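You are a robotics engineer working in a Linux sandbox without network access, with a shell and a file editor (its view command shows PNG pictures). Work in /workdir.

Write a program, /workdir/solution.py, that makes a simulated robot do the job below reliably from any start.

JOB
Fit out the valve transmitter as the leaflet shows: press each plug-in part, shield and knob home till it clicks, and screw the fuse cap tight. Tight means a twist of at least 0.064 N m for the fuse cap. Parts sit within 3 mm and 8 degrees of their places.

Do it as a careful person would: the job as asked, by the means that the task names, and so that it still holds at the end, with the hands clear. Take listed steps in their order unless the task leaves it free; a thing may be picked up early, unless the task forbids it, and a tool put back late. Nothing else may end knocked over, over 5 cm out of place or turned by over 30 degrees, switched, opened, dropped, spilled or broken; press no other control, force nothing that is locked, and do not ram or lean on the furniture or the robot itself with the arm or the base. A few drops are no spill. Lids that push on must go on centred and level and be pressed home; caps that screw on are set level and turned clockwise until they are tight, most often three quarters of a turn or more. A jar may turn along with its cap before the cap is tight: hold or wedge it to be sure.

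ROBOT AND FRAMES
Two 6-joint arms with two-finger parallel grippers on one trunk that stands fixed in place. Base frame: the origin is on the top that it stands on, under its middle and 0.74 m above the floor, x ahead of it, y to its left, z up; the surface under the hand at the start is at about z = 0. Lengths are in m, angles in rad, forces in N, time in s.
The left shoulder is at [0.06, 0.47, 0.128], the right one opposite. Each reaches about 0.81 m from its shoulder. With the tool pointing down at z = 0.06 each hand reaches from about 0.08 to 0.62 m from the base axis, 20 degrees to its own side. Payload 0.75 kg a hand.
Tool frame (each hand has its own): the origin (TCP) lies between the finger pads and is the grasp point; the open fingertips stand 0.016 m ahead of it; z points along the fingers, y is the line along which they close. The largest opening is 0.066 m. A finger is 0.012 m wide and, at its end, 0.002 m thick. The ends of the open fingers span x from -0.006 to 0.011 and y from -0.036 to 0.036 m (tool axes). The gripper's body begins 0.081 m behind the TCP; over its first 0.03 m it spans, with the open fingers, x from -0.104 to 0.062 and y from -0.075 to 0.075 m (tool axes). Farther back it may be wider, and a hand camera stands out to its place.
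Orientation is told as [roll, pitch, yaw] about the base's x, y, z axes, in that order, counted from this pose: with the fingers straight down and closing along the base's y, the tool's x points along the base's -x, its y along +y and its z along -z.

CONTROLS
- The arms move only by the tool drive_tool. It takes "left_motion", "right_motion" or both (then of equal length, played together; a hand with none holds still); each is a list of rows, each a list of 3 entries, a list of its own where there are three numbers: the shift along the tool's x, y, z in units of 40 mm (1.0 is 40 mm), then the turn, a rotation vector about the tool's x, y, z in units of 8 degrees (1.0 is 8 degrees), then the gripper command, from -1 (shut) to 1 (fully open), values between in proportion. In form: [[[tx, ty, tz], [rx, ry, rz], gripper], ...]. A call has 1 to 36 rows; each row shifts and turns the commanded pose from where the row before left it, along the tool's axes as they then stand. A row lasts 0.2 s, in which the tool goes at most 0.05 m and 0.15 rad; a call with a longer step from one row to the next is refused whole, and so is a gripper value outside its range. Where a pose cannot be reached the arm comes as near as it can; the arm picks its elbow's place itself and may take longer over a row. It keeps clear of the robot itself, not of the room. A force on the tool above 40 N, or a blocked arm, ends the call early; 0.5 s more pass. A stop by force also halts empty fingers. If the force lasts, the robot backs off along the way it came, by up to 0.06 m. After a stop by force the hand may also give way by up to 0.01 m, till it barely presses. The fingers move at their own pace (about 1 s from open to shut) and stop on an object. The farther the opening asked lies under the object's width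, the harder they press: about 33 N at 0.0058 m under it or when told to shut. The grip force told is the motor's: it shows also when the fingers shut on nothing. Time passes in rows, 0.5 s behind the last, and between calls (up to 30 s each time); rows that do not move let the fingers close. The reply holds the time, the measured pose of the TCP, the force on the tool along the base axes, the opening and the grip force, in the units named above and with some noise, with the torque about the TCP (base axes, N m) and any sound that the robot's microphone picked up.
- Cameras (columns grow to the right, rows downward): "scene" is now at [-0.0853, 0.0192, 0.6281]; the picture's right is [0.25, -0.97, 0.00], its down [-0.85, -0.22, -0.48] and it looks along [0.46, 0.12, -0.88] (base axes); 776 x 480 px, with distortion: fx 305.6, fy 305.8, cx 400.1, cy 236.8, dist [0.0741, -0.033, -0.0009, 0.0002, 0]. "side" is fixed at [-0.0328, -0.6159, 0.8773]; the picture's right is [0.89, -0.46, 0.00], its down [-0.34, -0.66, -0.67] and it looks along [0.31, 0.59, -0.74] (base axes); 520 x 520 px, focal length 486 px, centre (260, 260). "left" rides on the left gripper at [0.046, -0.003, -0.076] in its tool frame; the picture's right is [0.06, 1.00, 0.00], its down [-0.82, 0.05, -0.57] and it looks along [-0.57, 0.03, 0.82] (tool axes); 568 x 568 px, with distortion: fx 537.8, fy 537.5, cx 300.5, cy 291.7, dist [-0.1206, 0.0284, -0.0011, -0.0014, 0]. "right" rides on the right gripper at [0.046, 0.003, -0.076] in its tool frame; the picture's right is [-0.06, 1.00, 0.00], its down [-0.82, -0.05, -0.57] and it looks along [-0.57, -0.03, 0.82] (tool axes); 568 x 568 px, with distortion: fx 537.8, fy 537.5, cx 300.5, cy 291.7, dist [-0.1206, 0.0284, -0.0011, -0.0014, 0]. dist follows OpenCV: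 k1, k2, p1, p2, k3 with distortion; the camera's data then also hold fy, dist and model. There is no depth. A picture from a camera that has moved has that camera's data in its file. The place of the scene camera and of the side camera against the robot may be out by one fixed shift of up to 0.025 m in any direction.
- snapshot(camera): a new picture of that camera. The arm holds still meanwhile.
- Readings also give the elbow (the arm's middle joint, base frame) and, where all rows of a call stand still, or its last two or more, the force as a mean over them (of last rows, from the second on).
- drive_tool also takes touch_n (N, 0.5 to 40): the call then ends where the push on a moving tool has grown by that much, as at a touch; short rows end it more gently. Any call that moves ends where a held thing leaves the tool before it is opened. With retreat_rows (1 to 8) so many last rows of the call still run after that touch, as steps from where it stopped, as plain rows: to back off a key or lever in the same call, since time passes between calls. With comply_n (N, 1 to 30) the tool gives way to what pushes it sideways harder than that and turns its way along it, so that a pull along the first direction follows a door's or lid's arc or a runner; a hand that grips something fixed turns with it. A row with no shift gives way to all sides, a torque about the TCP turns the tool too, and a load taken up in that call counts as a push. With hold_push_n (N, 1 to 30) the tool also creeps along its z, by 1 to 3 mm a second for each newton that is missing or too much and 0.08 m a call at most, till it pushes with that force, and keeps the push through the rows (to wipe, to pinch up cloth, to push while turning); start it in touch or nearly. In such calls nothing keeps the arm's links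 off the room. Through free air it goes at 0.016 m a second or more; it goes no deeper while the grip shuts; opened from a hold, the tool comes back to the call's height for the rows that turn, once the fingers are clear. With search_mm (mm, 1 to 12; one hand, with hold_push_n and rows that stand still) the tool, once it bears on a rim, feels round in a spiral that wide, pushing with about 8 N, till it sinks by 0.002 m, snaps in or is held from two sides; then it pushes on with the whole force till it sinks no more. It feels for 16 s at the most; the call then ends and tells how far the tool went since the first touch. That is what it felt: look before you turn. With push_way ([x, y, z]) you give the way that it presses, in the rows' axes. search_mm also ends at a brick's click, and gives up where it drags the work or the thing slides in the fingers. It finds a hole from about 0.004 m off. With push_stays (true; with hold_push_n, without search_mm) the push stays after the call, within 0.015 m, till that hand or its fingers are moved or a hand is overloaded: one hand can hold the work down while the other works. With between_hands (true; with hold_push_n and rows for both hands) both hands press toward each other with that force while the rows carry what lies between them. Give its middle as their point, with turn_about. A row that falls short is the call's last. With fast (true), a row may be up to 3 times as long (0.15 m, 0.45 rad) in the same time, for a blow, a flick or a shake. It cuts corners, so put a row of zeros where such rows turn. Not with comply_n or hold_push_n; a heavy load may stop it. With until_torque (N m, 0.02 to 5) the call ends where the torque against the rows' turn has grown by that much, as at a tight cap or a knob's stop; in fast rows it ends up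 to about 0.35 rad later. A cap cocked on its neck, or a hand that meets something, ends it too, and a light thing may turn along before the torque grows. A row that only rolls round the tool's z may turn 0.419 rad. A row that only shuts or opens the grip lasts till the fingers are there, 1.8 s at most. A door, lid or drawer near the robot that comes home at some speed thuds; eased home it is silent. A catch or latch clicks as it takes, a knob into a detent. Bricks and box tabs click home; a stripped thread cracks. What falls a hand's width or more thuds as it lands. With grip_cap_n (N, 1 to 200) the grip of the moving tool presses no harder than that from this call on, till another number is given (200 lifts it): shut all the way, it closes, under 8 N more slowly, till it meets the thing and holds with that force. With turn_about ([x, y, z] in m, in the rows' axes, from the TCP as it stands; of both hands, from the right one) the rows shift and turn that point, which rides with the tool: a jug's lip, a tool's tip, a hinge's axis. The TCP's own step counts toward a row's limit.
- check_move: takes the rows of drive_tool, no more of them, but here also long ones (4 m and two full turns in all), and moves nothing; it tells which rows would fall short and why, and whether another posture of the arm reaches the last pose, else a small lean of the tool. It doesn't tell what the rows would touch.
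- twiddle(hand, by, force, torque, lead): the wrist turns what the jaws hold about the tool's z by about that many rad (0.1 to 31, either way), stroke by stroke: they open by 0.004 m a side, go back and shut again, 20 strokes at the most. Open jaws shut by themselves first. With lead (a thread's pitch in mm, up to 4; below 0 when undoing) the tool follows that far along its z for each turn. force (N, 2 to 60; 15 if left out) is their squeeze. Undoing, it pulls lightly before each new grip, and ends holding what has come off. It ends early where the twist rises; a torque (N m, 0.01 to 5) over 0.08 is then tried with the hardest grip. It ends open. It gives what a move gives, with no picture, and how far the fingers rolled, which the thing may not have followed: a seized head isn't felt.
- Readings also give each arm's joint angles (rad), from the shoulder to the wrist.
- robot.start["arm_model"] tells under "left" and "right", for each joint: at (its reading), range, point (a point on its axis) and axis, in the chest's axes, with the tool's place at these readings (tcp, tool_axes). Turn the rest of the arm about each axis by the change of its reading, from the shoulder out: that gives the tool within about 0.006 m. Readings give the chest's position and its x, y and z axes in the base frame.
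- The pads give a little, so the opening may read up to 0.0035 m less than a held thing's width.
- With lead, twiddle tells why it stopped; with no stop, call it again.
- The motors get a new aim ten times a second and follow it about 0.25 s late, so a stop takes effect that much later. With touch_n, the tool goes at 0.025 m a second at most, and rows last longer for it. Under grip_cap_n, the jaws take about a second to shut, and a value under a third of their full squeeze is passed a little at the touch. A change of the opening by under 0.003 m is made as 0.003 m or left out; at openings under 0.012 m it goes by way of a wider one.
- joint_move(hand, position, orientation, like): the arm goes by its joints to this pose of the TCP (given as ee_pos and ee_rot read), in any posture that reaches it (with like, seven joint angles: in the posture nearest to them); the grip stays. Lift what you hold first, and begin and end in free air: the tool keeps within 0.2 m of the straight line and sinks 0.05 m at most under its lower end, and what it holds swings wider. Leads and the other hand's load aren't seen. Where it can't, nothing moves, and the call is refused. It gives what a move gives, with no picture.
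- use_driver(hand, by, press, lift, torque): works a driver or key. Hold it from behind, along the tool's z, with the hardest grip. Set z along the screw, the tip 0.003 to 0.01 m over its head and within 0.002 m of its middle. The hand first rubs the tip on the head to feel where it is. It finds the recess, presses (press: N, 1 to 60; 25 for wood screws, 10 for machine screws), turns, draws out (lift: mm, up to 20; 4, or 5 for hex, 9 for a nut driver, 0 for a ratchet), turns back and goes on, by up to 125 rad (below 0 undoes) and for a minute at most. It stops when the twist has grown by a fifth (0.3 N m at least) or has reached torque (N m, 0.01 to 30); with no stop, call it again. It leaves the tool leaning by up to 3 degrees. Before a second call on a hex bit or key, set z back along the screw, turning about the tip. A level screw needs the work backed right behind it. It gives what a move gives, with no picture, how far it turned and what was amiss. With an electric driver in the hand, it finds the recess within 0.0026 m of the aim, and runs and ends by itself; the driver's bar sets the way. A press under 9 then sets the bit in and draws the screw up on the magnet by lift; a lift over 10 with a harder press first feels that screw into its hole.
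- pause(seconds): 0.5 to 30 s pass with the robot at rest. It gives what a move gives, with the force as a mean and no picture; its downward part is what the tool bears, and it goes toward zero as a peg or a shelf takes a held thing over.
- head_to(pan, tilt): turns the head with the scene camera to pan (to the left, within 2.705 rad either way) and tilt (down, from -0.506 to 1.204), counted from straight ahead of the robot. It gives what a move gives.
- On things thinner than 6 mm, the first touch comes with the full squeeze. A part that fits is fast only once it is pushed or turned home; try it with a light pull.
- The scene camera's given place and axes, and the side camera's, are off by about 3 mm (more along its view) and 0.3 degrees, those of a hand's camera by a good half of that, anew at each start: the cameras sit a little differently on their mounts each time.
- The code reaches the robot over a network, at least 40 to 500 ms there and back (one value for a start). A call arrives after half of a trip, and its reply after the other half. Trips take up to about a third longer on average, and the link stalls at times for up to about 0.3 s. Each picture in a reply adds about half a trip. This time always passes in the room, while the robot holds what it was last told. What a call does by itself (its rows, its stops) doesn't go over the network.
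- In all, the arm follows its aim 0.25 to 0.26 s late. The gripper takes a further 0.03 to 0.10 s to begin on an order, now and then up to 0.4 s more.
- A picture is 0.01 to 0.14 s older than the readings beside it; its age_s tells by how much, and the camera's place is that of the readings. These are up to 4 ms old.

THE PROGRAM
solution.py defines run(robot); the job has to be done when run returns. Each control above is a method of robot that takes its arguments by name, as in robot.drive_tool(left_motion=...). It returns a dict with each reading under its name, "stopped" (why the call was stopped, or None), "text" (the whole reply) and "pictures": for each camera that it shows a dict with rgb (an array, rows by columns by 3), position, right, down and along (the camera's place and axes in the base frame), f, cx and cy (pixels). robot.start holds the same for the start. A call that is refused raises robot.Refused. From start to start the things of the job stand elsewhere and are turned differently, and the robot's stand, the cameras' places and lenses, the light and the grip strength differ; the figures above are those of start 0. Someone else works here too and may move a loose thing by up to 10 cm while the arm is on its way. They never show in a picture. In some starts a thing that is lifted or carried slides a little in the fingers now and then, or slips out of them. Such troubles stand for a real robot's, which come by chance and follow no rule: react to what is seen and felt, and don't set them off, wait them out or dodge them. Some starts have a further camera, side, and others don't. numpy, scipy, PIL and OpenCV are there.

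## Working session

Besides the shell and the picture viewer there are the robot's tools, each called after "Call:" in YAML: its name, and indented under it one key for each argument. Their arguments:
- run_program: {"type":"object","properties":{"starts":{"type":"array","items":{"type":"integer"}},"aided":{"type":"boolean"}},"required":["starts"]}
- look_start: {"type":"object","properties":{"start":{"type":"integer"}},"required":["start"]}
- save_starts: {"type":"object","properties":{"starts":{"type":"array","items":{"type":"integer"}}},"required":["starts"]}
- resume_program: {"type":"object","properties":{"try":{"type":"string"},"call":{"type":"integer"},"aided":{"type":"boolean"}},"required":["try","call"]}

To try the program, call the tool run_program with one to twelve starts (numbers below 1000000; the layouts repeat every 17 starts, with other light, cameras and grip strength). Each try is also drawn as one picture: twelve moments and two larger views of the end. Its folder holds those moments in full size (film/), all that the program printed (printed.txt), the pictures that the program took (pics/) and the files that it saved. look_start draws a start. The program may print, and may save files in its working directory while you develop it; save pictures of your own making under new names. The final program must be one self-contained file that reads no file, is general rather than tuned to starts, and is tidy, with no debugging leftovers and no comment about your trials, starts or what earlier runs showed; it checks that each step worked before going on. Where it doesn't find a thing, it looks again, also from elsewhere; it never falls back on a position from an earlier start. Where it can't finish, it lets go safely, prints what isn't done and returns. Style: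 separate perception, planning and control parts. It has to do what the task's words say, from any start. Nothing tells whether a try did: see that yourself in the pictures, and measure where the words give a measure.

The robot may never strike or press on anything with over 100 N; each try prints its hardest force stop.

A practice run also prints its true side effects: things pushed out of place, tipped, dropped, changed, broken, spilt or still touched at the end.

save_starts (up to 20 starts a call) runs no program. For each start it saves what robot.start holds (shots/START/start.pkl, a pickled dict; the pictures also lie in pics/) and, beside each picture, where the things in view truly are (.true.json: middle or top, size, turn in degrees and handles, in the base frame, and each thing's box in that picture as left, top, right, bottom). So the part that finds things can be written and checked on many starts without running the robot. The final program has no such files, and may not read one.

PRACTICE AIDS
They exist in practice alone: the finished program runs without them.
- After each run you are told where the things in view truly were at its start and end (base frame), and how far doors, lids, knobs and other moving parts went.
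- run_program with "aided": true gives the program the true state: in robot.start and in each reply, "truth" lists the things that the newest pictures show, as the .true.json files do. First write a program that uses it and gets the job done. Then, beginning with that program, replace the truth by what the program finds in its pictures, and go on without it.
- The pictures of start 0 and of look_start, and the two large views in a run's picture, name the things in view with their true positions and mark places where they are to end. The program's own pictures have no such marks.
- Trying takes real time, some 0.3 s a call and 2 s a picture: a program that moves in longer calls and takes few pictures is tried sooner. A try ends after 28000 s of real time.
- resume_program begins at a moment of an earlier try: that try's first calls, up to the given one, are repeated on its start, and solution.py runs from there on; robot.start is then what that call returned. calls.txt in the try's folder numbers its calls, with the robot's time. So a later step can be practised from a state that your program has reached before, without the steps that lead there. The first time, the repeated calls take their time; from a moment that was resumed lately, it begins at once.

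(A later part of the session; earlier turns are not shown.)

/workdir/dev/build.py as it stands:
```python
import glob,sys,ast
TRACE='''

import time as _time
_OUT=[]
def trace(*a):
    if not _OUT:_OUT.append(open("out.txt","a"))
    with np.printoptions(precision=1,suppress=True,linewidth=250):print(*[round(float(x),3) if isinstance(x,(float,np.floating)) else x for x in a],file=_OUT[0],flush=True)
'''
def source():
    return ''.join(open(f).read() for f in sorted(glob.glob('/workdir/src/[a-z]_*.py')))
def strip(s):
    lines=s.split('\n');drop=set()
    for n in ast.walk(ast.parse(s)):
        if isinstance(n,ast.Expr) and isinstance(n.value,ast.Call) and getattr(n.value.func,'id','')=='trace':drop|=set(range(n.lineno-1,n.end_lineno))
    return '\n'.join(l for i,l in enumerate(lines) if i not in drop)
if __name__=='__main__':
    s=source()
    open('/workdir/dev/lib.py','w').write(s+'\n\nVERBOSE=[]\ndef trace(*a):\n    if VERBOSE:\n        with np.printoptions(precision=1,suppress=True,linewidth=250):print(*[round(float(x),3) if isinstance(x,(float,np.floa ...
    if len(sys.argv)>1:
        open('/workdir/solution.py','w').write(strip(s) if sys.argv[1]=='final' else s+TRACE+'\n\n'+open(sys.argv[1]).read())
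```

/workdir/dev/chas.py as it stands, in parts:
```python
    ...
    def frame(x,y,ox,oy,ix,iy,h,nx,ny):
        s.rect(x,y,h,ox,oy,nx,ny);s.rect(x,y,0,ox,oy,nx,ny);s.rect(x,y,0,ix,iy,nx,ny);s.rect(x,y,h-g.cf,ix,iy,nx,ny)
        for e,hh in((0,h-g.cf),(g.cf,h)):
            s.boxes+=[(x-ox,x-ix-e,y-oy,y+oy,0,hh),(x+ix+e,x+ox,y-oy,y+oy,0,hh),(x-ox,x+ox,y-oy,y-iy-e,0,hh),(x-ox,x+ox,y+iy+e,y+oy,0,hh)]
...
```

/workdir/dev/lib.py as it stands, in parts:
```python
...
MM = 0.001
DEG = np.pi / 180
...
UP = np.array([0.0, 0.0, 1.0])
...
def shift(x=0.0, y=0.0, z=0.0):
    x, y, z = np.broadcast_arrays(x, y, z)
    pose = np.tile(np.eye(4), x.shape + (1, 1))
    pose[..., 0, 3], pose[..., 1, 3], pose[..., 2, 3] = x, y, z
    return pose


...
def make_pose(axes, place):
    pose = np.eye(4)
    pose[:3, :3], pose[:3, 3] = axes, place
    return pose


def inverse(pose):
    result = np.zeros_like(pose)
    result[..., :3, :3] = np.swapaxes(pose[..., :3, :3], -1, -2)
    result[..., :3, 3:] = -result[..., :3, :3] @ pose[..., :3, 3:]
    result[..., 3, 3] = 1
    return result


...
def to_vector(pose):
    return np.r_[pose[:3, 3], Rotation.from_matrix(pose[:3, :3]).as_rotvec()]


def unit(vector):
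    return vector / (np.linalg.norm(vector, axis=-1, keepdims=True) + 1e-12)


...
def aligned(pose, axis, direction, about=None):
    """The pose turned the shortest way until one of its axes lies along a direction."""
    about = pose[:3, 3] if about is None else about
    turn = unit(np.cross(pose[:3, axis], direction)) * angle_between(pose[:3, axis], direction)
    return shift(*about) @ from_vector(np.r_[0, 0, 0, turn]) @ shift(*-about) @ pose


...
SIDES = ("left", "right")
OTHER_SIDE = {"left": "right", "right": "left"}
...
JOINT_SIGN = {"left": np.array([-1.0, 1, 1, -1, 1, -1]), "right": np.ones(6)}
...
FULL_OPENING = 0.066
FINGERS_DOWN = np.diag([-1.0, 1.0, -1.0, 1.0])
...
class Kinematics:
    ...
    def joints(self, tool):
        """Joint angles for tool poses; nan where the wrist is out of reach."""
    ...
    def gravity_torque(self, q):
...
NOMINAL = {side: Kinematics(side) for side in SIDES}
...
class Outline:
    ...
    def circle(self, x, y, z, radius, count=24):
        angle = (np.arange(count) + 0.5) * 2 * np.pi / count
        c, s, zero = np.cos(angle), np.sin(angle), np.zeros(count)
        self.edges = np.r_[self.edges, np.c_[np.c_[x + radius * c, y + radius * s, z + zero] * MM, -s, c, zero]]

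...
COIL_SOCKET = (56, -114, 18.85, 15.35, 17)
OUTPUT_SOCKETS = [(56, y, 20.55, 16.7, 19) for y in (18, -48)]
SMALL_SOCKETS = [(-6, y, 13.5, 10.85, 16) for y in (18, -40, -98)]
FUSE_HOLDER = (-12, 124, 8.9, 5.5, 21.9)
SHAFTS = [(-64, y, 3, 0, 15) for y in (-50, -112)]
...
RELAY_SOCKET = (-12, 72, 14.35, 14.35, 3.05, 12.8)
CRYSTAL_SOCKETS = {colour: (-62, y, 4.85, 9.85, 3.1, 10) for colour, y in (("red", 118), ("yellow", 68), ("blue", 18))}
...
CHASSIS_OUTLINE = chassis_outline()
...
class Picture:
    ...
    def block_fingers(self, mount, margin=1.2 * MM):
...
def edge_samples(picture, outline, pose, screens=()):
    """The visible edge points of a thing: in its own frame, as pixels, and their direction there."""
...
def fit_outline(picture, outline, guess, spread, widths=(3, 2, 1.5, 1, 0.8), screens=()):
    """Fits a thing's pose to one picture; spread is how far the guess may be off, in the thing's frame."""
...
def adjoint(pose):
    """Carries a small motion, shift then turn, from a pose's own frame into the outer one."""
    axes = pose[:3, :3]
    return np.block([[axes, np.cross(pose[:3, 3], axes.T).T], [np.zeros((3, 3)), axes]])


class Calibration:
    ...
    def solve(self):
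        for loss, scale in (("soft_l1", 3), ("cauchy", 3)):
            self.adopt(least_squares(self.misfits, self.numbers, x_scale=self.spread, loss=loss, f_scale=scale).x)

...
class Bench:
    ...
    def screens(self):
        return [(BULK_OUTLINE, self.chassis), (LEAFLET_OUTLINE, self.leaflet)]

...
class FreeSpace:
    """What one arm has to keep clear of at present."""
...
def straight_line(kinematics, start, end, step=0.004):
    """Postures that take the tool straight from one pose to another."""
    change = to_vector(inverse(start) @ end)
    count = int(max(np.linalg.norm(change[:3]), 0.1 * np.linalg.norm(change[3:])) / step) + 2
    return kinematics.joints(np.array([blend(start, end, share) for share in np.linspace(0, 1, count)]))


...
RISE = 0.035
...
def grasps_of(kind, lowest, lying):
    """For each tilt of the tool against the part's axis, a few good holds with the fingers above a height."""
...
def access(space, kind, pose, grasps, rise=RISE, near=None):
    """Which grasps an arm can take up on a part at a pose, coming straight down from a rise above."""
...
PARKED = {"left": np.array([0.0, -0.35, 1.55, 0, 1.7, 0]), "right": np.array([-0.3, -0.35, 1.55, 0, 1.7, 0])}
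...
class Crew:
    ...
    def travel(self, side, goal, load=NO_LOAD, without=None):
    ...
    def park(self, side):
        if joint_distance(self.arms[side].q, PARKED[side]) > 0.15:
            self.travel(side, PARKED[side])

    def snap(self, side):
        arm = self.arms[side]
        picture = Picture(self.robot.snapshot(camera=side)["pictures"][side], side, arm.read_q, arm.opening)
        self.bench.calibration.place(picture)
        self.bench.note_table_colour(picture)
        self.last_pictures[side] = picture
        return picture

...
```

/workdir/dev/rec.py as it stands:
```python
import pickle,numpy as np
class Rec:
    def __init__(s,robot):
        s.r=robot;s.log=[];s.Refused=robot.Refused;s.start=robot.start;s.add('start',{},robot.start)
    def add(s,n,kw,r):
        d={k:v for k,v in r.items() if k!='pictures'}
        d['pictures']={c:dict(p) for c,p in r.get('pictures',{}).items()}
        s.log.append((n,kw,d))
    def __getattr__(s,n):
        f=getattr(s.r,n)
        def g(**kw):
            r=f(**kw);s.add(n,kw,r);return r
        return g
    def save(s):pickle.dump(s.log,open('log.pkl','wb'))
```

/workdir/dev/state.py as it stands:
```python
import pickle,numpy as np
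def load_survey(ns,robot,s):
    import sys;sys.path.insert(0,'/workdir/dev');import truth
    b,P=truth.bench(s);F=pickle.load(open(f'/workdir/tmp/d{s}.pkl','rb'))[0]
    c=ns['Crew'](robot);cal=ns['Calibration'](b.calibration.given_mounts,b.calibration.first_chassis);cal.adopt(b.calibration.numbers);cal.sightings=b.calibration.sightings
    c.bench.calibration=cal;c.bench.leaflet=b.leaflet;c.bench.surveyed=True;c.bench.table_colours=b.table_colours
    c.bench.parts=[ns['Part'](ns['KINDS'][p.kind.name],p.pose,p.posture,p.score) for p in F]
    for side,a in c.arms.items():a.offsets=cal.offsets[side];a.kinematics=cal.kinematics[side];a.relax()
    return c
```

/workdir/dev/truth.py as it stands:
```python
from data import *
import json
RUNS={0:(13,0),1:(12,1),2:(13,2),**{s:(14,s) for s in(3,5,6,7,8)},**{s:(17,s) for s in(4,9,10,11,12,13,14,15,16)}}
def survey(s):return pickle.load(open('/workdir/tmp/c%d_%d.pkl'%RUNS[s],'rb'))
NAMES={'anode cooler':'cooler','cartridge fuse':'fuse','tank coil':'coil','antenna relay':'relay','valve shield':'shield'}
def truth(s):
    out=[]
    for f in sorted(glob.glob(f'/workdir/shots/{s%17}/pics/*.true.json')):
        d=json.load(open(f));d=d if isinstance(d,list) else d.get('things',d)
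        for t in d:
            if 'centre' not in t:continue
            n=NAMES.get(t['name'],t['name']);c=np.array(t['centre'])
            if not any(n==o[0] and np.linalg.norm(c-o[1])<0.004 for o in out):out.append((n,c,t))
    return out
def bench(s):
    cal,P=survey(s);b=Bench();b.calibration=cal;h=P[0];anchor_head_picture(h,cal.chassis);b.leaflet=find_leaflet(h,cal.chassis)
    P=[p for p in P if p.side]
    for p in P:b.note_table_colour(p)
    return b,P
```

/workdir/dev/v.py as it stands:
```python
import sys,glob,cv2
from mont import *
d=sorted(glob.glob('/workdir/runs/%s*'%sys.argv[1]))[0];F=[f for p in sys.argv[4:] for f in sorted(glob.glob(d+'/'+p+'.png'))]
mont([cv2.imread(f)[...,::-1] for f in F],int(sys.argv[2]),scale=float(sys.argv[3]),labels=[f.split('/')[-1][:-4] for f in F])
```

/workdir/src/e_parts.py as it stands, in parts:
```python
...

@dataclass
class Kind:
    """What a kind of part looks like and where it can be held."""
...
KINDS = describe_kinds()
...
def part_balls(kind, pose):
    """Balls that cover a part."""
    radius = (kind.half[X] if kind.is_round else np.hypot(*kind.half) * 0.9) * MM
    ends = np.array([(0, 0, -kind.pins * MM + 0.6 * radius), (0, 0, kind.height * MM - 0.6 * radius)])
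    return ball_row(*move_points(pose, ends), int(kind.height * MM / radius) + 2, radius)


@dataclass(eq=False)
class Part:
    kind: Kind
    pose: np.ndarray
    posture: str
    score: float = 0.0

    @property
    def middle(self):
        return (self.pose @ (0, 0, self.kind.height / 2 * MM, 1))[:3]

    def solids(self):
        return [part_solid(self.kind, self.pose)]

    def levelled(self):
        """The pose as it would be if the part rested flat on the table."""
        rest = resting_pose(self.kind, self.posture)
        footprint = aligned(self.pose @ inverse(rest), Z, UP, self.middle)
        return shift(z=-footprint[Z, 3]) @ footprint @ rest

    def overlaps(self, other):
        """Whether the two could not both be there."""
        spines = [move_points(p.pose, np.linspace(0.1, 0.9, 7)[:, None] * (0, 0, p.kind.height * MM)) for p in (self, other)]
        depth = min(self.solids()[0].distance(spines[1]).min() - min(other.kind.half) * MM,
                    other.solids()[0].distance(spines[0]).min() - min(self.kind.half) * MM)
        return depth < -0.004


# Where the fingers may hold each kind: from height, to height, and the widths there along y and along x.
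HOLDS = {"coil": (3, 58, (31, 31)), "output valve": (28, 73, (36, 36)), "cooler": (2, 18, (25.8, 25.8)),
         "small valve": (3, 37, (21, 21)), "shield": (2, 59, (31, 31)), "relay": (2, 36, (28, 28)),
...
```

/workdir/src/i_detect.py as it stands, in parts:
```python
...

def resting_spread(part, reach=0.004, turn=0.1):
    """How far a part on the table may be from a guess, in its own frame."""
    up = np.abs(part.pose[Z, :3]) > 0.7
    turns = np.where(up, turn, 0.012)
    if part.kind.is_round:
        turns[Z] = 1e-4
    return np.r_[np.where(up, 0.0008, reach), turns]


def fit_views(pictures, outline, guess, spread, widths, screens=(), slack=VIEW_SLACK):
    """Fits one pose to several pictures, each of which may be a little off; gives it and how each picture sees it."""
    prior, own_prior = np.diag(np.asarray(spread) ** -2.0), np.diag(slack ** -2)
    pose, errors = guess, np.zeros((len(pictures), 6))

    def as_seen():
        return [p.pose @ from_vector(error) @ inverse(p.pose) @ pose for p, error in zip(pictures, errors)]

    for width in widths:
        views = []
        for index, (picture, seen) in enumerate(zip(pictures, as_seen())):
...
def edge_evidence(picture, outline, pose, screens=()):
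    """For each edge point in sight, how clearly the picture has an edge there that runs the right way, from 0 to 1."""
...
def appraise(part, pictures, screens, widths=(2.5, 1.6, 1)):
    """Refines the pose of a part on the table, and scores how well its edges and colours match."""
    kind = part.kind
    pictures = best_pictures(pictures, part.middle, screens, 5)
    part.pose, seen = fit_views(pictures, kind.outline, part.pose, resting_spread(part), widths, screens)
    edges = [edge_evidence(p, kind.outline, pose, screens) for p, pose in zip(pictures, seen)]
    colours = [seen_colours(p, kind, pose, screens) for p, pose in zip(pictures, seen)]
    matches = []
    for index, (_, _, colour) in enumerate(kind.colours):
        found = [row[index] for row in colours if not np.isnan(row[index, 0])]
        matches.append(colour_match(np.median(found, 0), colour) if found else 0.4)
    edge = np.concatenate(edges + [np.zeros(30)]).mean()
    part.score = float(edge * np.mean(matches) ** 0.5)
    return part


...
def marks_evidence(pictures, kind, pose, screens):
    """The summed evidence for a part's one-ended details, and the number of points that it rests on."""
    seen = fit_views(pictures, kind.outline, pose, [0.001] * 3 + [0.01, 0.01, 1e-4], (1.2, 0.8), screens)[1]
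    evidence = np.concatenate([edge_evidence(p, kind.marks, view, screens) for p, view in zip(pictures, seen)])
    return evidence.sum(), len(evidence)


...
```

```bash
cd /workdir && python - <<'E'
import re
def sub(f,a,b,n=1):
    s=open('src/'+f).read();assert s.count(a)>=1,(f,a);open('src/'+f,'w').write(s.replace(a,b) if n==0 else s.replace(a,b,n))
s=open('src/e_parts.py').read()
i=s.index('    def levelled(self):');j=s.index('    def overlaps(')
s=s[:i]+s[j:]
i=s.index('@dataclass\nclass Seat:')
s=s[:i]+'''@dataclass(eq=False)
class Seat:
    """Where a part is to stand: its foot, in mm on the chassis, and the height at which the foot may first touch."""
    kind: str
    x: float
    y: float
    z: float
    rim: float

    @property
    def depth(self):
        return (self.rim - self.z) * MM

    def pose(self, chassis):
        return chassis @ shift(self.x * MM, self.y * MM, self.z * MM)


def leaflet_steps():
    """The seats in the order in which the leaflet fills them."""
    def inside(kind, socket):
        return Seat(kind, *socket[:2], KINDS[kind].pins, socket[-1])

    seats = [inside("coil", COIL_SOCKET)] + [inside("output valve", socket) for socket in OUTPUT_SOCKETS]
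    seats += [Seat("cooler", *socket[:2], 94.2, 104.2) for socket in OUTPUT_SOCKETS]
    seats += [inside("small valve", socket) for socket in SMALL_SOCKETS]
    seats += [Seat("shield", *socket[:2], 0, 54.2) for socket in SMALL_SOCKETS]
    seats += [inside("relay", RELAY_SOCKET), inside("fuse", FUSE_HOLDER), Seat("fuse cap", *FUSE_HOLDER[:2], 12, 38)]
    seats += [inside(colour + " crystal", socket) for colour, socket in CRYSTAL_SOCKETS.items()]
    return seats + [inside("knob", shaft) for shaft in SHAFTS]
'''
open('src/e_parts.py','w').write(s)
# priors as matrices
s=open('src/i_detect.py').read()
i=s.index('def resting_spread');j=s.index('def fit_views')
s=s[:i]+'''def pose_prior(kind, pose, frame, spread):
    """What is known of a part's pose, in its own frame, if it may be off by a spread in another frame."""
    carry = adjoint(inverse(frame) @ pose)
    return carry.T @ np.diag(np.asarray(spread, float) ** -2) @ carry + np.diag([0] * 5 + [1e8 * kind.is_round])


def resting_prior(part, reach=0.004, turn=0.1):
    return pose_prior(part.kind, part.pose, shift(*part.middle), (reach, reach, 0.0008, 0.008, 0.008, turn))


'''+s[j:]
s=s.replace('def fit_views(pictures, outline, guess, spread, widths','def fit_views(pictures, outline, guess, prior, widths').replace('prior, own_prior = np.diag(np.asarray(spread) ** -2.0), np.diag(slack ** -2)','own_prior = np.diag(slack ** -2)').replace('resting_spread(part)','resting_prior(part)')
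s=s.replace('''    seen = fit_views(pictures, kind.outline, pose, [0.001] * 3 + [0.01, 0.01, 1e-4], (1.2, 0.8), screens)[1]''','''    prior = pose_prior(kind, pose, pose, [0.001] * 3 + [0.01] * 3)
    seen = fit_views(pictures, kind.outline, pose, prior, (1.2, 0.8), screens)[1]''')
open('src/i_detect.py','w').write(s)
E
cat > src/r_arm.py <<'E'


# ======================================================================
# Control: one arm
# ======================================================================

ROW_SHIFT, ROW_TURN = 0.04, 8 * DEG
MAX_ROWS = 36
# For each joint: torque to the radian, the lag that friction causes, and the lag under gravity.
STIFFNESS = np.array([170.0, 265.0, 250.0, 68.0, 120.0, 18.0])
STICKING = np.array([2.7, 19.0, 6.0, 2.3, 3.6, 4.3]) * 1e-3
SAG_PER_NM = np.array([0, 3.3, 4.6, 0, 0, 0]) * 1e-3
SAG_BASE = np.array([0, 1.0, -13.0, 0, 0, 0]) * 1e-3


class Arm:
    """Moves one arm by its joints, making up for their sag and friction."""

    def __init__(self, robot, side):
        self.robot, self.side = robot, side
        self.nominal = self.kinematics = NOMINAL[side]
        self.offsets = np.zeros(6)
        self.nudges = np.array([STICKING, STICKING])
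        self.sounds = []
        self.note(robot.start)
        self.aim = self.read_pose
        self.grip = 1.0

    def note(self, reply):
        """Takes in the readings of a reply."""
        self.reply = reply
        turn = Rotation.from_euler("xyz", reply[self.side + "_ee_rot"]).as_matrix()
        self.read_pose = make_pose(turn, reply[self.side + "_ee_pos"]) @ FINGERS_DOWN
        self.read_q = self.nominal.joints(self.read_pose)
        self.opening = reply[self.side + "_opening"]
        if reply.get("heard"):
            self.sounds.append(str(reply["heard"]))
            trace("   HEARD", reply["heard"])

    @property
    def q(self):
        return self.read_q + self.offsets

    @property
    def tool(self):
        return self.kinematics.tool(self.q)

    def rest_aim(self, q):
        """The joint aims under which the arm stays at q without creeping."""
        return q - self.offsets - SAG_BASE - SAG_PER_NM * self.nominal.gravity_torque(q)

    def moving_aim(self, q, heading):
        """The joint aims under which the arm gets to q with each joint going the way of heading."""
        return self.rest_aim(q) + heading * self.nudges[(heading > 0).astype(int), np.arange(6)]

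    def relax(self):
        """Makes the present posture the commanded one."""
        q = self.rest_aim(self.q)
        aim = self.nominal.tool(q)
        angles = Rotation.from_matrix((aim @ FINGERS_DOWN)[:3, :3]).as_euler("xyz")
        try:
            self.note(self.robot.joint_move(hand=self.side, position=aim[:3, 3].tolist(), orientation=angles.tolist(),
                                            like=np.insert(q * JOINT_SIGN[self.side], 2, 0).tolist()))
            self.aim = aim
        except self.robot.Refused as refusal:
            trace("   relax refused", refusal)
            self.aim = self.read_pose

    def send(self, aims, **options):
        """Plays joint aims, a row each. Returns why the robot stopped early, or None."""
        poses = self.nominal.tool(np.array(aims))
        for first in range(0, len(poses), MAX_ROWS):
            rows = []
            for pose in poses[first:first + MAX_ROWS]:
                step = to_vector(inverse(self.aim) @ pose)
                rows.append([(step[:3] / ROW_SHIFT).tolist(), (step[3:] / ROW_TURN).tolist(), self.grip])
                self.aim = pose
            self.note(self.robot.drive_tool(**{self.side + "_motion": rows}, **options))
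            reason = self.reply["stopped"] or ("out of reach" if "out of reach" in self.reply["text"] else None)
            if reason:
                trace("   STOPPED", reason)
                self.relax()
                return reason
        return None

    def paced(self, path, pace):
        """The postures of a path at which the rows end, easing in and out."""
        poses = self.nominal.tool(path)
        steps = inverse(poses[:-1]) @ poses[1:]
        turns = Rotation.from_matrix(steps[:, :3, :3]).magnitude()
        effort = np.max([np.linalg.norm(steps[:, :3, 3], axis=1) / ROW_SHIFT, turns / ROW_TURN * 1.1,
                         np.abs(np.diff(path, axis=0)).max(1) / 0.17], axis=0)
        done = np.r_[0, np.cumsum(effort + 1e-9)] / pace
        rows = int(np.ceil(done[-1])) + 2
        ease = np.minimum(np.minimum(np.arange(rows) + 1, rows - np.arange(rows)) / 2, 1)
        marks = np.cumsum(ease) / ease.sum() * done[-1]
        return np.array([np.interp(marks, done, column) for column in path.T]).T

    def follow(self, path, pace=0.85, **options):
        """Goes along closely spaced postures and comes to rest at the last."""
        postures = self.paced(np.array(path), pace)
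        moves = np.diff(np.r_[[self.q], postures], axis=0)
        heading, aims = np.zeros(6), []
        for q, move in zip(postures, moves):
            heading = np.where(np.abs(move) > 1e-4, np.sign(move), heading)
            aims.append(self.moving_aim(q, heading))
        return self.send(aims + [aims[-1], self.rest_aim(postures[-1])], **options)

    def go_straight(self, tool, pace=0.4, **options):
        path = straight_line(self.kinematics, self.tool, tool)
        if np.isnan(path).any():
            return "out of reach"
        return self.follow(path, pace, **options)

    def miss(self, tool, point):
        """How far a point on the tool, given in its frame, is from where it would be at that tool pose; and the turn."""
        error = to_vector(shift(*-point) @ inverse(tool) @ self.tool @ shift(*point))
        return np.r_[tool[:3, :3] @ error[:3], tool[:3, :3] @ error[3:]]

    def settle(self, tool, point=np.zeros(3), tolerance=0.001, tries=5):
        """Nudges the joints until a point on the tool is in place; says whether it got there."""
        goal = self.kinematics.joints(tool)
        for attempt in range(tries + 1):
            miss = self.miss(tool, point)
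            trace("   settle", miss * 1e3, (self.q - goal) * 1e3)
            if np.linalg.norm(miss * (1, 1, 0.3, 0.03, 0.03, 0.015)) < tolerance * (1 + 0.1 * attempt):
                return True
            if attempt == tries or np.isnan(goal).any():
                return False
            error = goal - self.q
            heading = np.where(np.abs(error) > np.maximum(0.0011, 0.15 * STICKING), np.sign(error), 0)
            aim = self.moving_aim(goal, heading)
            if self.send([self.rest_aim(goal), aim, aim, aim, self.rest_aim(goal)]):
                continue
            ways = (heading > 0).astype(int), np.arange(6)
            self.nudges[ways] = np.clip(self.nudges[ways] + 0.4 * heading * (goal - self.q), 0, 2.2 * STICKING)
        return False

    def set_grip(self, opening, **options):
        """Opens or closes the fingers; an opening of 0 grips."""
        self.grip = float(np.clip(2 * opening / FULL_OPENING - 1, -1, 1))
        self.note(self.robot.drive_tool(**{self.side + "_motion": [[[0.0] * 3, [0.0] * 3, self.grip]]}, **options))

    def blend_to(self, aim, rows):
        return self.send(list(np.linspace(self.nominal.joints(self.aim), aim, rows + 1)[1:]) + [aim])

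    def push(self, tool, point, force):
        """Bears down with a force at a point of the base frame, going towards a tool pose."""
        q = self.kinematics.joints(tool)
        if np.isnan(q).any():
            return "out of reach"
        jacobian = self.kinematics.jacobian(q, point)
        heading = np.clip(np.linalg.solve(jacobian, np.r_[-UP, 0, 0, 0]) / 0.3, -1, 1)
        return self.blend_to(self.moving_aim(q, heading) - force * jacobian[Z] / STIFFNESS, 2)

    def ease_off(self):
        self.blend_to(self.rest_aim(self.q), 3)
E
cat > dev/x7.py <<'E'
import sys;sys.path.insert(0,'/workdir/dev')
from rec import Rec
import state
def shot(name,p,items):
    im=cv2.resize((255*(p.rgb/255)**0.7).astype('u1'),None,fx=1,fy=1);im[p.blocked]=im[p.blocked]//2+np.array([0,0,60],'u1')
    for o,W,col in items:
        for u in edge_samples(p,o,W)[1]:cv2.circle(im,tuple(np.round(u*16).astype(int)),14,col,-1,cv2.LINE_AA,4)
    cv2.imwrite(name+'.png',im[...,::-1])
def say(a,tag):
    r=a.reply;trace(tag,'t',r['time'],'F',np.array(r.get(a.side+'_mean force',r[a.side+'_force'])),'open',a.opening*1e3,r[a.side+'_grasp_force'])
def take(c,k,dstpose,depth,n,low,only=None):
    b=c.bench;best=(np.inf,)
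    G=grasps_of(k,low,k.lies)
    if k.name=='fuse cap':G=G[G.poses[:,2,2]<-0.9999]
    for part in [p for p in b.parts if p.kind is k and p.posture!='fitted' and (only is None or p is only)]:
        for side in SIDES:
            a=c.arms[side];sp=FreeSpace(a.kinematics,a.offsets,0,b.solids(part),PARKED[OTHER_SIDE[side]])
            A=access(sp,k,part.pose,G);B=access(sp,k,dstpose,G,depth+0.015);cost=A.costs+B.costs+G.costs;i=cost.argmin()
            if cost[i]<best[0]:best=(cost[i],side,part,G[i],A.poses[i],A.openings[i],B.poses[i],B.openings[i])
    if len(best)==1:trace('NONE',k.name);return
    _,side,part,g,src,op,dst,op2=best;a=c.arms[side];trace('=====',n,k.name,side,best[0],'tau',np.degrees(np.arctan2(g.poses[2,0],-g.poses[2,2])),g.poses[:3,3]*1e3,op*1e3,op2*1e3)
    c.park(OTHER_SIDE[side]);a.set_grip(op);part.pose=src
    c.travel(side,a.kinematics.joints(shift(z=RISE)@src@g.poses),without=part)
    p=c.snap(side);pose,seen=fit_views([p],k.outline,src,resting_prior(part,0.003,0.04),(4,3,2,1.4,1),b.screens())
    shot(f'{n}a',p,[(k.outline,seen[0],(0,255,0))]);trace('refit',to_vector(inverse(src)@pose)*1e3,edge_evidence(p,k.outline,seen[0]).mean())
    part.pose=seen[0];T=part.pose@g.poses
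    a.go_straight(shift(z=0.012)@T);a.go_straight(T,0.2);a.settle(T,tolerance=0.0013,tries=3)
    a.set_grip(0);say(a,'shut');H=inverse(a.tool)@part.pose
    mid=(H@np.r_[0,0,g.poses[2,3],1]);H=shift(y=-mid[1])@aligned(H,Z,unit(H[:3,2]*(1,0,1)),mid[:3])
    a.go_straight(shift(z=RISE+0.01)@T)
    def inhand(tag,H):
        p=c.snap(side);p.opening=g.widths;p.block_fingers(b.calibration.mounts[side])
        W=fit_views([p],k.outline,a.tool@H,pose_prior(k,a.tool@H,a.tool,(0.001,0.0005,0.001,0.01,0.015,0.01)),(4,3,2,1.4,1),slack=np.array([1e-4]*3+[5e-4]*3))[0]
        trace(tag,'inhand',to_vector(inverse(a.tool@H)@W)*1e3,edge_evidence(p,k.outline,W).mean(),len(edge_evidence(p,k.outline,W)))
        return p,inverse(a.tool)@W
    p,H=inhand('lift',H);shot(f'{n}b',p,[(k.outline,a.tool@H,(0,255,0))])
    load=part_balls(k,H);hover=shift(z=depth+0.004)@dst
    c.travel(side,a.kinematics.joints(shift(z=0.012)@hover@inverse(H)),load,without=part)
    p,H=inhand('hover',H);f=fit_outline(p,CHASSIS_OUTLINE,b.chassis,[0.001]*3+[0.003]*3,(3,2,1.5,1),[(k.outline,a.tool@H)]+[(o.kind.outline,o.pose) for o in b.parts if o.posture=='fitted'])
    fix=f.pose@inverse(b.chassis);trace('chassis',((fix@dst)-dst)[:3,3]*1e3,f.agreement,f.count);shot(f'{n}c',p,[(k.outline,a.tool@H,(0,255,0)),(CHASSIS_OUTLINE,f.pose,(255,0,255))])
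    a.go_straight(hover@inverse(H),0.2);a.settle(hover@inverse(H),H[:3,3])
    return a,part,H,dst,op2
def lower(a,H,dst,depth,end):
    def where(tag):v=to_vector(inverse(dst)@a.tool@H);trace(tag,v*1e3,'F',np.array(a.reply.get(a.side+'_mean force',a.reply[a.side+'_force'])));return v[2]
    h=depth+0.004
    while h>end+1e-4:
        h=max(h-0.011,end);a.go_straight(shift(z=h)@dst@inverse(H),0.12);z=where('lower %.0f'%(h*1e3))
        if z>h+0.004:break
    return where,z
def do(c,seat,n):
    b=c.bench;k=KINDS[seat.kind]
    low=seat.depth/MM+2 if k.name in('coil','output valve','small valve','relay','fuse') or 'crystal' in k.name else 3
    r=take(c,k,seat.pose(b.chassis),seat.depth,n,low)
    if r is None:return
    a,part,H,dst,op2=r;a.sounds=[]
    where,z=lower(a,H,dst,seat.depth,0.003)
    for F in(0,3,6,9,12,15,18,22,26) if k.name!='fuse cap' else (0,2,2):
        if any('snap' in s for s in a.sounds):break
        st=a.push(shift(z=z-0.0015)@dst@inverse(H),dst[:3,3],F);z=where('push %d'%F)
        if st:break
    a.ease_off();where('eased')
    if k.name=='fuse cap':return
    a.set_grip(op2);part.pose=dst;part.posture='fitted'
    a.go_straight(shift(z=0.04)@a.tool)
    p=c.snap(a.side);shot(f'{n}d',p,[(k.outline,dst,(0,255,0))])
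def run(robot):
    robot=Rec(robot)
    try:
        c=state.load_survey(globals(),robot,7);S=leaflet_steps()
        for n in STEPS:
            try:do(c,S[n],n)
            except Trouble as e:trace('TROUBLE',e);break
    finally:robot.save()
STEPS=[0,1,3,5,8,11,17,12,13]
E
python dev/build.py dev/x7.py; cd dev; export OMP_NUM_THREADS=1 OPENBLAS_NUM_THREADS=1; python - <<'E'
from truth import *
np.set_printoptions(precision=2,suppress=True,linewidth=200)
for s in (7,):
    F=pickle.load(open(f'/workdir/tmp/d{s}.pkl','rb'))[0];T=truth(s)
    for c in F:
        if c.kind.name in('shield','coil','small valve'):
            o=min([o for o in T if o[0]==c.kind.name],key=lambda o:np.linalg.norm(o[1]-c.middle));print(c.kind.name,c.middle,np.degrees(np.arctan2(c.pose[1,2],c.pose[0,2])).round(),{k:v for k,v in o[2].items() if k not in('name','centre','box')})
E
```

```text
coil [0.13 0.26 0.01] 7.0 {'size': [0.03, 0.03, 0.067], 'yaw': -173.0, 'tilt': 90, 'foot_top_z': [0.0, 0.03]}
small valve [ 0.34 -0.43  0.01] 92.0 {'size': [0.021, 0.021, 0.054], 'yaw': 2.0, 'tilt': 90, 'foot_top_z': [-0.002, 0.023]}
small valve [ 0.52 -0.34  0.01] -158.0 {'size': [0.021, 0.021, 0.054], 'yaw': 113.0, 'tilt': 90, 'foot_top_z': [-0.002, 0.023]}
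small valve [ 0.49 -0.25  0.01] -65.0 {'size': [0.021, 0.021, 0.054], 'yaw': -154.0, 'tilt': 90, 'foot_top_z': [-0.002, 0.023]}
shield [ 0.42 -0.23  0.02] 70.0 {'size': [0.031, 0.031, 0.059], 'yaw': -110.0, 'tilt': 90, 'foot_top_z': [0.0, 0.031]}
shield [ 0.14 -0.3   0.01] 89.0 {'size': [0.031, 0.031, 0.059], 'yaw': 89.0, 'tilt': 90, 'foot_top_z': [0.0, 0.031]}
shield [ 0.49 -0.11  0.02] 57.0 {'size': [0.031, 0.031, 0.059], 'yaw': 57.0, 'tilt': 90, 'foot_top_z': [0.0, 0.031]}
```

```bash
cd /workdir/dev; export OMP_NUM_THREADS=1 OPENBLAS_NUM_THREADS=1; python - <<'E'
from truth import *
from collections import defaultdict,Counter
D=defaultdict(Counter)
for s in range(17):
    F=pickle.load(open(f'/workdir/tmp/d{s}.pkl','rb'))[0];T=truth(s)
    for c in F:
        L=[o for o in T if o[0]==c.kind.name]
        if not L or c.posture!='lying':continue
        o=min(L,key=lambda o:np.linalg.norm(o[1]-c.middle))
        D[c.kind.name][int(np.round((np.degrees(np.arctan2(c.pose[1,2],c.pose[0,2]))-o[2]['yaw'])/10)%36*10)]+=1
for k,v in D.items():print(k,dict(v))
E
```

```text
coil {180: 16, 90: 1}
output valve {90: 1, 180: 2, 270: 30, 260: 1}
small valve {90: 51}
shield {180: 8, 0: 40, 90: 3}
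relay {0: 17}
red crystal {270: 17}
yellow crystal {270: 17}
blue crystal {270: 17}
```

```bash
cd /workdir; python - <<'E'
s=open('dev/state.py').read()
s=s.replace("    for side,a in c.arms","""    for p in c.bench.parts:
        if p.kind.name=='shield':
            o=min([o for o in truth.truth(s) if o[0]=='shield'],key=lambda o:np.linalg.norm(o[1]-p.middle))
            if np.cos(np.arctan2(p.pose[1,2],p.pose[0,2])-np.radians(o[2]['yaw']))<-0.5:p.pose=p.pose@ns['end_for_end'](p.kind)
    for side,a in c.arms""")
open('dev/state.py','w').write(s)
E
python dev/build.py dev/x7.py
```

```text
(no output)
```

Call:
resume_program:
  try: "runs/014_start7"
  call: 111

```text
start 7: the program ran to its end; ended at 741 s after 234 calls; force stops 0; side effects: tx fuse cap is still touched; picture: runs/018_start7/film.png
truly, at the start (base frame, m): anode cooler middle [0.193, 0.178, 0.009], turned -111.0 degrees; anode cooler middle [0.593, 0.36, 0.009], turned -121.0 degrees; cartridge fuse middle [0.262, -0.468, 0.019], turned 165.0 degrees; output valve middle [0.488, 0.125, 0.018], turned -31.0 degrees; output valve middle [0.179, 0.001, 0.018], turned 17.0 degrees; tank coil middle [0.131, 0.261, 0.015], turned -173.0 degrees; antenna relay middle [0.516, 0.403, 0.014], turned 135.0 degrees; small valve middle [0.494, -0.251, 0.01], turned -154.0 degrees; valve shield middle [0.425, -0.234, 0.016], turned -110.0 degrees; small valve middle [0.53, -0.342, 0.01], turned 113.0 degrees; valve shield middle [0.147, -0.296, 0.016], turned 89.0 degrees; small valve middle [0.345, -0.432, 0.01], turned 2.0 degrees; valve shield middle [0.492, -0.108, 0.016], turned 57.0 degrees; red crystal middle [0.384, -0.357, 0.005], turned -50.0 degrees; yellow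 crystal middle [0.143, -0.193, 0.005], turned -105.0 degrees; blue crystal middle [0.465, -0.451, 0.005], turned 93.0 degrees
truly, at the end (base frame, m): anode cooler middle [0.193, 0.178, 0.009], turned -111.0 degrees; anode cooler middle [0.404, 0.008, 0.153], turned -167.0 degrees; cartridge fuse middle [0.336, 0.114, 0.069], turned 0.0 degrees; output valve middle [0.488, 0.125, 0.018], turned -31.0 degrees; output valve middle [0.404, 0.008, 0.102], turned -95.0 degrees; tank coil middle [0.404, -0.124, 0.084], turned 89.0 degrees; antenna relay middle [0.336, 0.062, 0.072], turned -180.0 degrees; small valve middle [0.494, -0.251, 0.01], turned -154.0 degrees; valve shield middle [0.342, 0.008, 0.08], turned -93.0 degrees; small valve middle [0.53, -0.342, 0.01], turned 113.0 degrees; valve shield middle [0.147, -0.296, 0.016], turned 89.0 degrees; small valve middle [0.342, 0.008, 0.077], turned -79.0 degrees; valve shield middle [0.492, -0.108, 0.016], turned 57.0 degrees; red crystal middle [0.384, -0.357, 0.005], turned -50.0 degrees; yellow crystal middle [0.143, -0.193, 0.005], turned -105.0 degrees; blue crystal middle [0.465, -0.451, 0.005], turned 93.0 degrees
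```

```bash
cd /workdir; grep -v "settle\|^travel" runs/018_start7/out.txt | cut -c1-150
```

```text
===== 0 coil left 3.524 tau -60.0 [-7.  0. 57.] 47.0 47.0
refit [ 0.3 -0.2  0.2  3.2  0.6  0. ] 0.528
shut t 319.5 F [ 1.8 -1.6  0.1] open 28.5 33.8
lift inhand [ 0.4 -0.3 -0.4 -4.5  1.6 -0. ] 0.473 51
hover inhand [-0.4 -0.1 -0.1 -1.7  5.   0. ] 0.66 50
chassis [0. 0. 0.] 0.0 0
lower 3 [ 1.1  0.1  6.5  5.8 -3.1 -4.5] F [ 4.1 -3.2  0.6]
push 0 [ 1.5  0.3  6.4  4.  -5.1 -1.2] F [ 2.  -0.2  1.7]
push 3 [ 1.  -0.2  3.4  4.  -3.2 -3.5] F [ 2.6 -4.9  3.6]
push 6 [ 0.6 -0.2  1.3  3.1 -1.2 -3.4] F [ 4.2 -3.4  8.6]
push 9 [ 0.8 -0.2  1.   0.9 -3.3  1. ] F [ 3.2 -3.  12.3]
   HEARD snap
push 12 [ 0.7 -0.2  0.   0.7 -4.4  0.8] F [ 2.2 -5.1 13.8]
eased [ 0.8 -0.1  0.3  1.8 -3.4  1.7] F [ 0.7 -2.5 -1.1]
===== 1 output valve right 4.239 tau 55.0 [ 9.  0. 60.] 52.0 52.0
refit [ 0.3 -1.  -0.   0.  -0.5 -0. ] 0.643
shut t 368.1 F [ 2.4  4.2 -0.1] open 34.4 32.7
lift inhand [ 1.3  0.2  0.2  2.8 -3.5  0. ] 0.508 195
hover inhand [ 0.1  0.  -0.1  1.1 -4.2  0. ] 0.475 196
chassis [ 0.3  0.1 -0.1] 0.794 298
lower 3 [ 0.6 -0.2  4.9  5.6 -3.9  1.5] F [-8.  -5.6 -2.7]
push 0 [ 0.6 -0.5  1.4 -0.8 -3.9  3.4] F [-6.8 -5.2 -0.1]
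push 3 [ 0.2 -0.3  0.4  1.5 -0.8  2.1] F [3.3 0.4 6.1]
push 6 [ 0.  -0.   0.3 -0.2  7.2 -1.6] F [ 7.1  3.6 11.5]
push 9 [-0.1 -0.   0.2 -0.8  9.2 -3.8] F [ 6.9  4.6 15.7]
push 12 [-0.1 -0.   0.1 -0.8  9.2 -3.8] F [ 2.8  1.  16.4]
push 15 [-0.1  0.3  0.1  0.4  9.2 -5.4] F [ 5.5  1.5 20.5]
   HEARD snap
push 18 [ 0.1  0.2 -0.9  1.5  6.2 -9.1] F [ 7.6  6.8 22. ]
eased [  0.    0.1  -0.7   2.6   6.2 -10.8] F [3.2 3.5 0. ]
===== 3 cooler left 5.298 tau -20.0 [ 3.   0.  22.5] 41.8 41.8
refit [-0.3 -0.8  0.2  1.1 -1.6  0. ] 0.597
shut t 414.9 F [ 2.8 -0.9 -0. ] open 25.1 33.6
lift inhand [ 0.4 -0.1  0.2 -1.7 -5.8  0. ] 0.526 61
hover inhand [ 0.2 -0.  -0.1 -1.4 -4.6  0. ] 0.634 61
chassis [-0.1 -0.1  0.2] 0.765 163
lower 3 [ 0.5  0.3 -0.1  0.5  2.9  2.4] F [ 1.8 -2.2  0.5]
   HEARD pop
push 0 [ 1.8  0.4 -0.1  2.7 -8.2  2.5] F [  8.5 -10.4   5.5]
push 3 [ 1.3  0.3 -0.2  4.6 -6.2 -0.7] F [ 2.1 -2.3  1.7]
push 6 [ 0.1  0.  -0.5  3.8 -2.1 -1.9] F [-0.2  0.3  4.5]
push 9 [-0.2 -0.2 -0.5  2.8 -4.  -1.5] F [-0.7  0.8  6.3]
push 12 [-0.2 -0.  -0.5  2.8 -4.  -1.5] F [ 3.1 -3.3 10.5]
push 15 [-0.6 -0.4 -0.3  2.8 -4.1 -0.6] F [ 5.3 -6.4 15.8]
push 18 [-1.1 -0.6 -0.3  2.9 -3.1 -0.6] F [ 5.1 -7.3 17.8]
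push 22 [-1.9 -1.2 -0.7  1.1 -1.  -1.2] F [-0.7  0.5 15.1]
push 26 [-3.1 -1.5 -2.6  0.5  6.1 -1.5] F [-1.8  2.1 16.9]
eased [-3.7 -0.8 -1.9  1.6  8.  -0.9] F [-0.8  1.5 -2.1]
   HEARD snap
===== 5 small valve right 4.665 tau 50.0 [11.   0.  32.5] 37.0 37.0
refit [ 0.4 -0.1 -2.2  2.6 -0.9 -0. ] 0.575
shut t 466.9 F [ 2.2  1.4 -0.1] open 19.4 32.8
lift inhand [ 0.8  0.1  0.3  2.5 -1.3  0. ] 0.415 76
hover inhand [ 0.5  0.  -0.2  2.6 -4.1  0. ] 0.423 76
chassis [-0.   0.1 -0. ] 0.771 280
lower 3 [ 0.1 -0.8  5.   2.3  1.9  1.5] F [2.  0.7 0.9]
push 0 [ 0.6 -0.   3.   1.7 -2.2 -2.7] F [0.5 0.2 1.5]
push 3 [ 0.4 -0.1 -1.5  1.7  0.1 -2.9] F [1.6 0.7 5.6]
push 6 [ 0.3 -0.2 -2.  -0.9  3.1 -8.9] F [ 1.7  1.8 10.7]
push 9 [ 0.2 -0.1 -1.9  1.1  3.2 -6.2] F [ 1.8  0.2 13.1]
push 12 [-0.  -0.1 -1.9  1.1  5.3 -8.3] F [ 0.6  0.6 15.7]
   HEARD snap
push 15 [  0.3   0.2  -3.    0.5   5.3 -10.6] F [ 2.4  5.5 16.1]
eased [  0.3   0.3  -2.9   1.7   3.2 -10.1] F [ 4.1  3.2 -0.5]
===== 8 shield right 4.639 tau 50.0 [ 8.  0. 39.] 47.0 47.0
refit [ 1.3 -0.1 -0.7 -0.4 -6.5 -0. ] 0.827
shut t 513.2 F [ 3.3  1.1 -0.4] open 30.0 33.1
lift inhand [ 0.5  0.   0.3 -0.5 -5.3  0. ] 0.827 77
hover inhand [ 0.1  0.1  0.2  0.9  0.8 -0. ] 0.719 78
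chassis [ 0.1  0.1 -0.2] 0.793 185
lower 47 [ 0.4 -0.5 46.7  3.4  2.3 -3.2] F [ 2.   1.5 -0.6]
lower 36 [ 2.  -1.  34.9  0.9 -2.3 -6.5] F [-2.3 -2.2 -1.8]
lower 25 [ 1.8 -1.5 25.7  1.7 -1.6 -1.6] F [-4.  -3.6 -1.6]
lower 14 [ 0.1 -0.7 15.3  1.9  2.2  0. ] F [2.5 2.3 0.4]
lower 3 [ 0.9 -0.1  2.9 -1.1 -0.3 -3.5] F [ 4.1  4.  -1. ]
lower 3 [ 0.5 -0.3  3.   4.7 -0.   1.6] F [0.8 1.8 0.3]
push 0 [ 0.5 -0.2  1.3  4.7  5.2 -1.6] F [1.6 1.3 2.6]
push 3 [ 1.  -0.3  0.7 -2.4  2.9 -7.2] F [-1.1 -0.1  6.9]
push 6 [ 0.2  0.   0.7 -0.5  8.2 -4.5] F [ 0.3 -0.4 11.4]
push 9 [ 0.1 -0.1  0.6  2.1 10.4 -1.7] F [ 3.9  1.7 14.1]
   HEARD snap
push 12 [  0.6   0.1  -0.9  -2.4   5.  -11.2] F [ 3.5  5.9 13.4]
eased [  0.4   0.1  -0.8   0.2   6.1 -10.3] F [ 3.1  4.1 -1.2]
===== 11 relay left 5.445 tau 40.0 [ 7.   0.  40.8] 44.0 44.0
refit [ 0.6  0.1 -1.4 12.1 -2.7 -0.1] 0.869
shut t 566.9 F [3.1 0.1 0. ] open 27.0 32.5
lift inhand [ 0.3  0.  -0.1  1.9 -7.3  1.9] 0.844 77
hover inhand [ 0.4  0.2  0.3  2.2 -7.1 -0.7] 0.795 77
chassis [-0.4  0.2 -0.1] 0.716 141
lower 3 [-0.8 -0.   9.7  3.5  3.2  4. ] F [-3.7  4.5  5.8]
push 0 [-0.8 -0.   9.7  3.5  3.2  4. ] F [-4.4  4.7 10.2]
push 3 [-0.5 -0.4  7.2 -0.6  1.2  1. ] F [0.1 0.8 6.7]
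push 6 [-0.3 -0.4  4.   0.8 -1.1 -0.7] F [ 1.  -0.3  7.7]
push 9 [-0.4 -0.3  2.9  2.   1.   4.4] F [-0.3 -0.7 14.1]
push 12 [-0.3 -0.3  1.3  1.4  1.9  3.8] F [ 3.7 -3.9 11.1]
   HEARD snap
push 15 [-0.5 -0.4 -1.7 -1.8  0.9  3.1] F [ 0.5 -2.9 17.9]
eased [-0.6 -0.4 -1.5 -1.8  0.9  3.1] F [ 0.3 -4.8  1.6]
===== 17 knob right 3.872 tau 15.0 [ 0.   0.  25.5] 39.5 39.5
refit [ 0.9  0.3  0.7 -1.  -2.2 -0. ] 0.733
shut t 615.6 F [3.3 1.4 1.2] open 23.0 33.2
lift inhand [-0.2  0.1  0.8  0.  -4.7 -0. ] 0.597 59
hover inhand [ 0.1  0.   0.3  0.9 -4.8  0. ] 0.549 59
chassis [-0.1  0.3  0.5] 0.776 136
lower 8 [-0.1 -0.1  7.5  3.  -0.7 -0.2] F [ 1.6  3.6 -0.2]
lower 3 [ 0.  -0.3  6.   4.  -4.7  2.4] F [4.2 5.6 4.5]
push 0 [-0.1 -0.   5.8  5.9 -4.7  1.9] F [ 0.4 -1.  10.4]
push 3 [-0.1  0.   5.6  7.8 -4.7  0.3] F [ 4.8  3.8 17.1]
   HEARD snap
push 6 [ 0.1 -0.1  4.6  9.7 -4.7 -2.2] F [ 0.7 -1.3 11.9]
eased [ 0.1 -0.2  4.7 10.6 -8.8 -4.5] F [ 5.7  5.7 -1.1]
===== 12 fuse right 5.302 tau -30.0 [ 1.   0.  43.4] 26.0 26.0
refit [ 1.  -0.2 -0.   0.5 -0.1  0. ] 0.47
shut t 652.6 F [1.2 0.8 2. ] open 8.9 33.0
lift inhand [-0.5  0.6  0.4  6.9  9.4  0. ] 0.704 50
hover inhand [-0.4  0.   0.1  3.6  6.7 -0. ] 0.641 51
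chassis [-0.1 -0.2  0.1] 0.77 20
lower 15 [-0.1  0.1 16.1 -1.7  0.9  2.8] F [0.2 1.7 0.1]
lower 4 [-0.5 -0.1  2.1 -0.   0.8  3.3] F [3.2 6.6 0.3]
lower 3 [ 0.2  0.5  0.5 -6.1 -1.1  0.4] F [ 5.5 10.1  1.8]
push 0 [ 1.2  0.8 -1.  -3.4 -8.1  0.8] F [3.4 7.5 9.7]
push 3 [ 0.9  1.  -0.9 -4.  -8.3  9.3] F [-2.3 -5.   5.8]
push 6 [ 1.   1.  -1.  -4.1 -9.3  7.3] F [ 5.   8.6 14.8]
push 9 [ 0.8  1.  -1.  -4.1 -8.2  5.3] F [-2.1 -2.7 11.5]
push 12 [ 0.6  1.1 -1.1 -1.6 -8.2  4.8] F [ 6.3 10.  19. ]
push 15 [ 0.4  1.  -1.4 -3.2 -8.3  7.8] F [ 1.7  3.  19.5]
push 18 [ 0.2  1.  -1.6 -3.3 -8.2  5.7] F [ 6.6 11.4 24.9]
push 22 [-0.1  0.9 -2.4 -1.6 -6.2  3.8] F [ 6.8 14.4 28.2]
push 26 [-0.   0.9 -2.4 -1.5 -8.2  5.8] F [ 4.6  6.9 29.2]
eased [-0.   0.7 -1.9 -2.4 -8.2  6.3] F [2.7 5.2 1.1]
===== 13 fuse cap left 3.352 tau 0.0 [-4.  0. 24.] 41.5 41.5
refit [-0.4 -0.1  0.2 -1.2  2.7 -0. ] 0.685
shut t 717.3 F [ 2.5 -0.6  0.1] open 23.0 32.4
lift inhand [-0.3  0.1  0.1 -0.6  7.2 -0. ] 0.594 45
hover inhand [  0.3   0.1   0.2  -0.3 -14.2  -0. ] 0.557 45
chassis [-0.   0.1  0.2] 0.77 98
lower 19 [ 0.9 -0.9 18.6 -0.9  4.6 -2.4] F [ 2.7 -3.4  0.2]
lower 8 [ 2.1 -0.   9.9  3.4 -0.7 -0. ] F [ 4.7 -4.4  7.2]
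lower 3 [ 3.5 -0.3  8.8 -3.1 -9.2 -0.8] F [ 2.9 -3.9  7.1]
push 0 [ 3.5 -0.3  8.8 -3.1 -9.2 -0.8] F [-0.5  0.6  7.8]
push 2 [ 3.4 -0.4  8.8 -3.1 -9.2 -0.8] F [-1.4  1.4  7.5]
push 2 [ 3.4 -0.4  8.8 -3.1 -9.2 -0.8] F [-1.4  1.9  8. ]
eased [ 3.6 -0.   9.3 -3.1 -9.1 -2.7] F [-0.8  1.5 -1.4]
```

```bash
cd /workdir
cd dev; python v.py 018 4 0.62 '1c' '3c' '3d' '8c' '12c' '13b' '13c' '17d'; python - <<'E'
import cv2,numpy as np
a=cv2.imread('/workdir/runs/003_start0/pics/011_right.png')[::-1,::-1];b=cv2.imread('/workdir/runs/003_start0/pics/003_right.png')[::-1,::-1]
a=cv2.resize(a[70:480,20:470],None,fx=1.8,fy=1.8,interpolation=cv2.INTER_CUBIC);b=cv2.resize(b[150:480,0:400],None,fx=2.2,fy=2.2,interpolation=cv2.INTER_CUBIC)
h=min(len(a),len(b));cv2.imwrite('/workdir/tmp/b.png',np.hstack([a[:h],b[:h]]))
E
```

```text
(no output)
```

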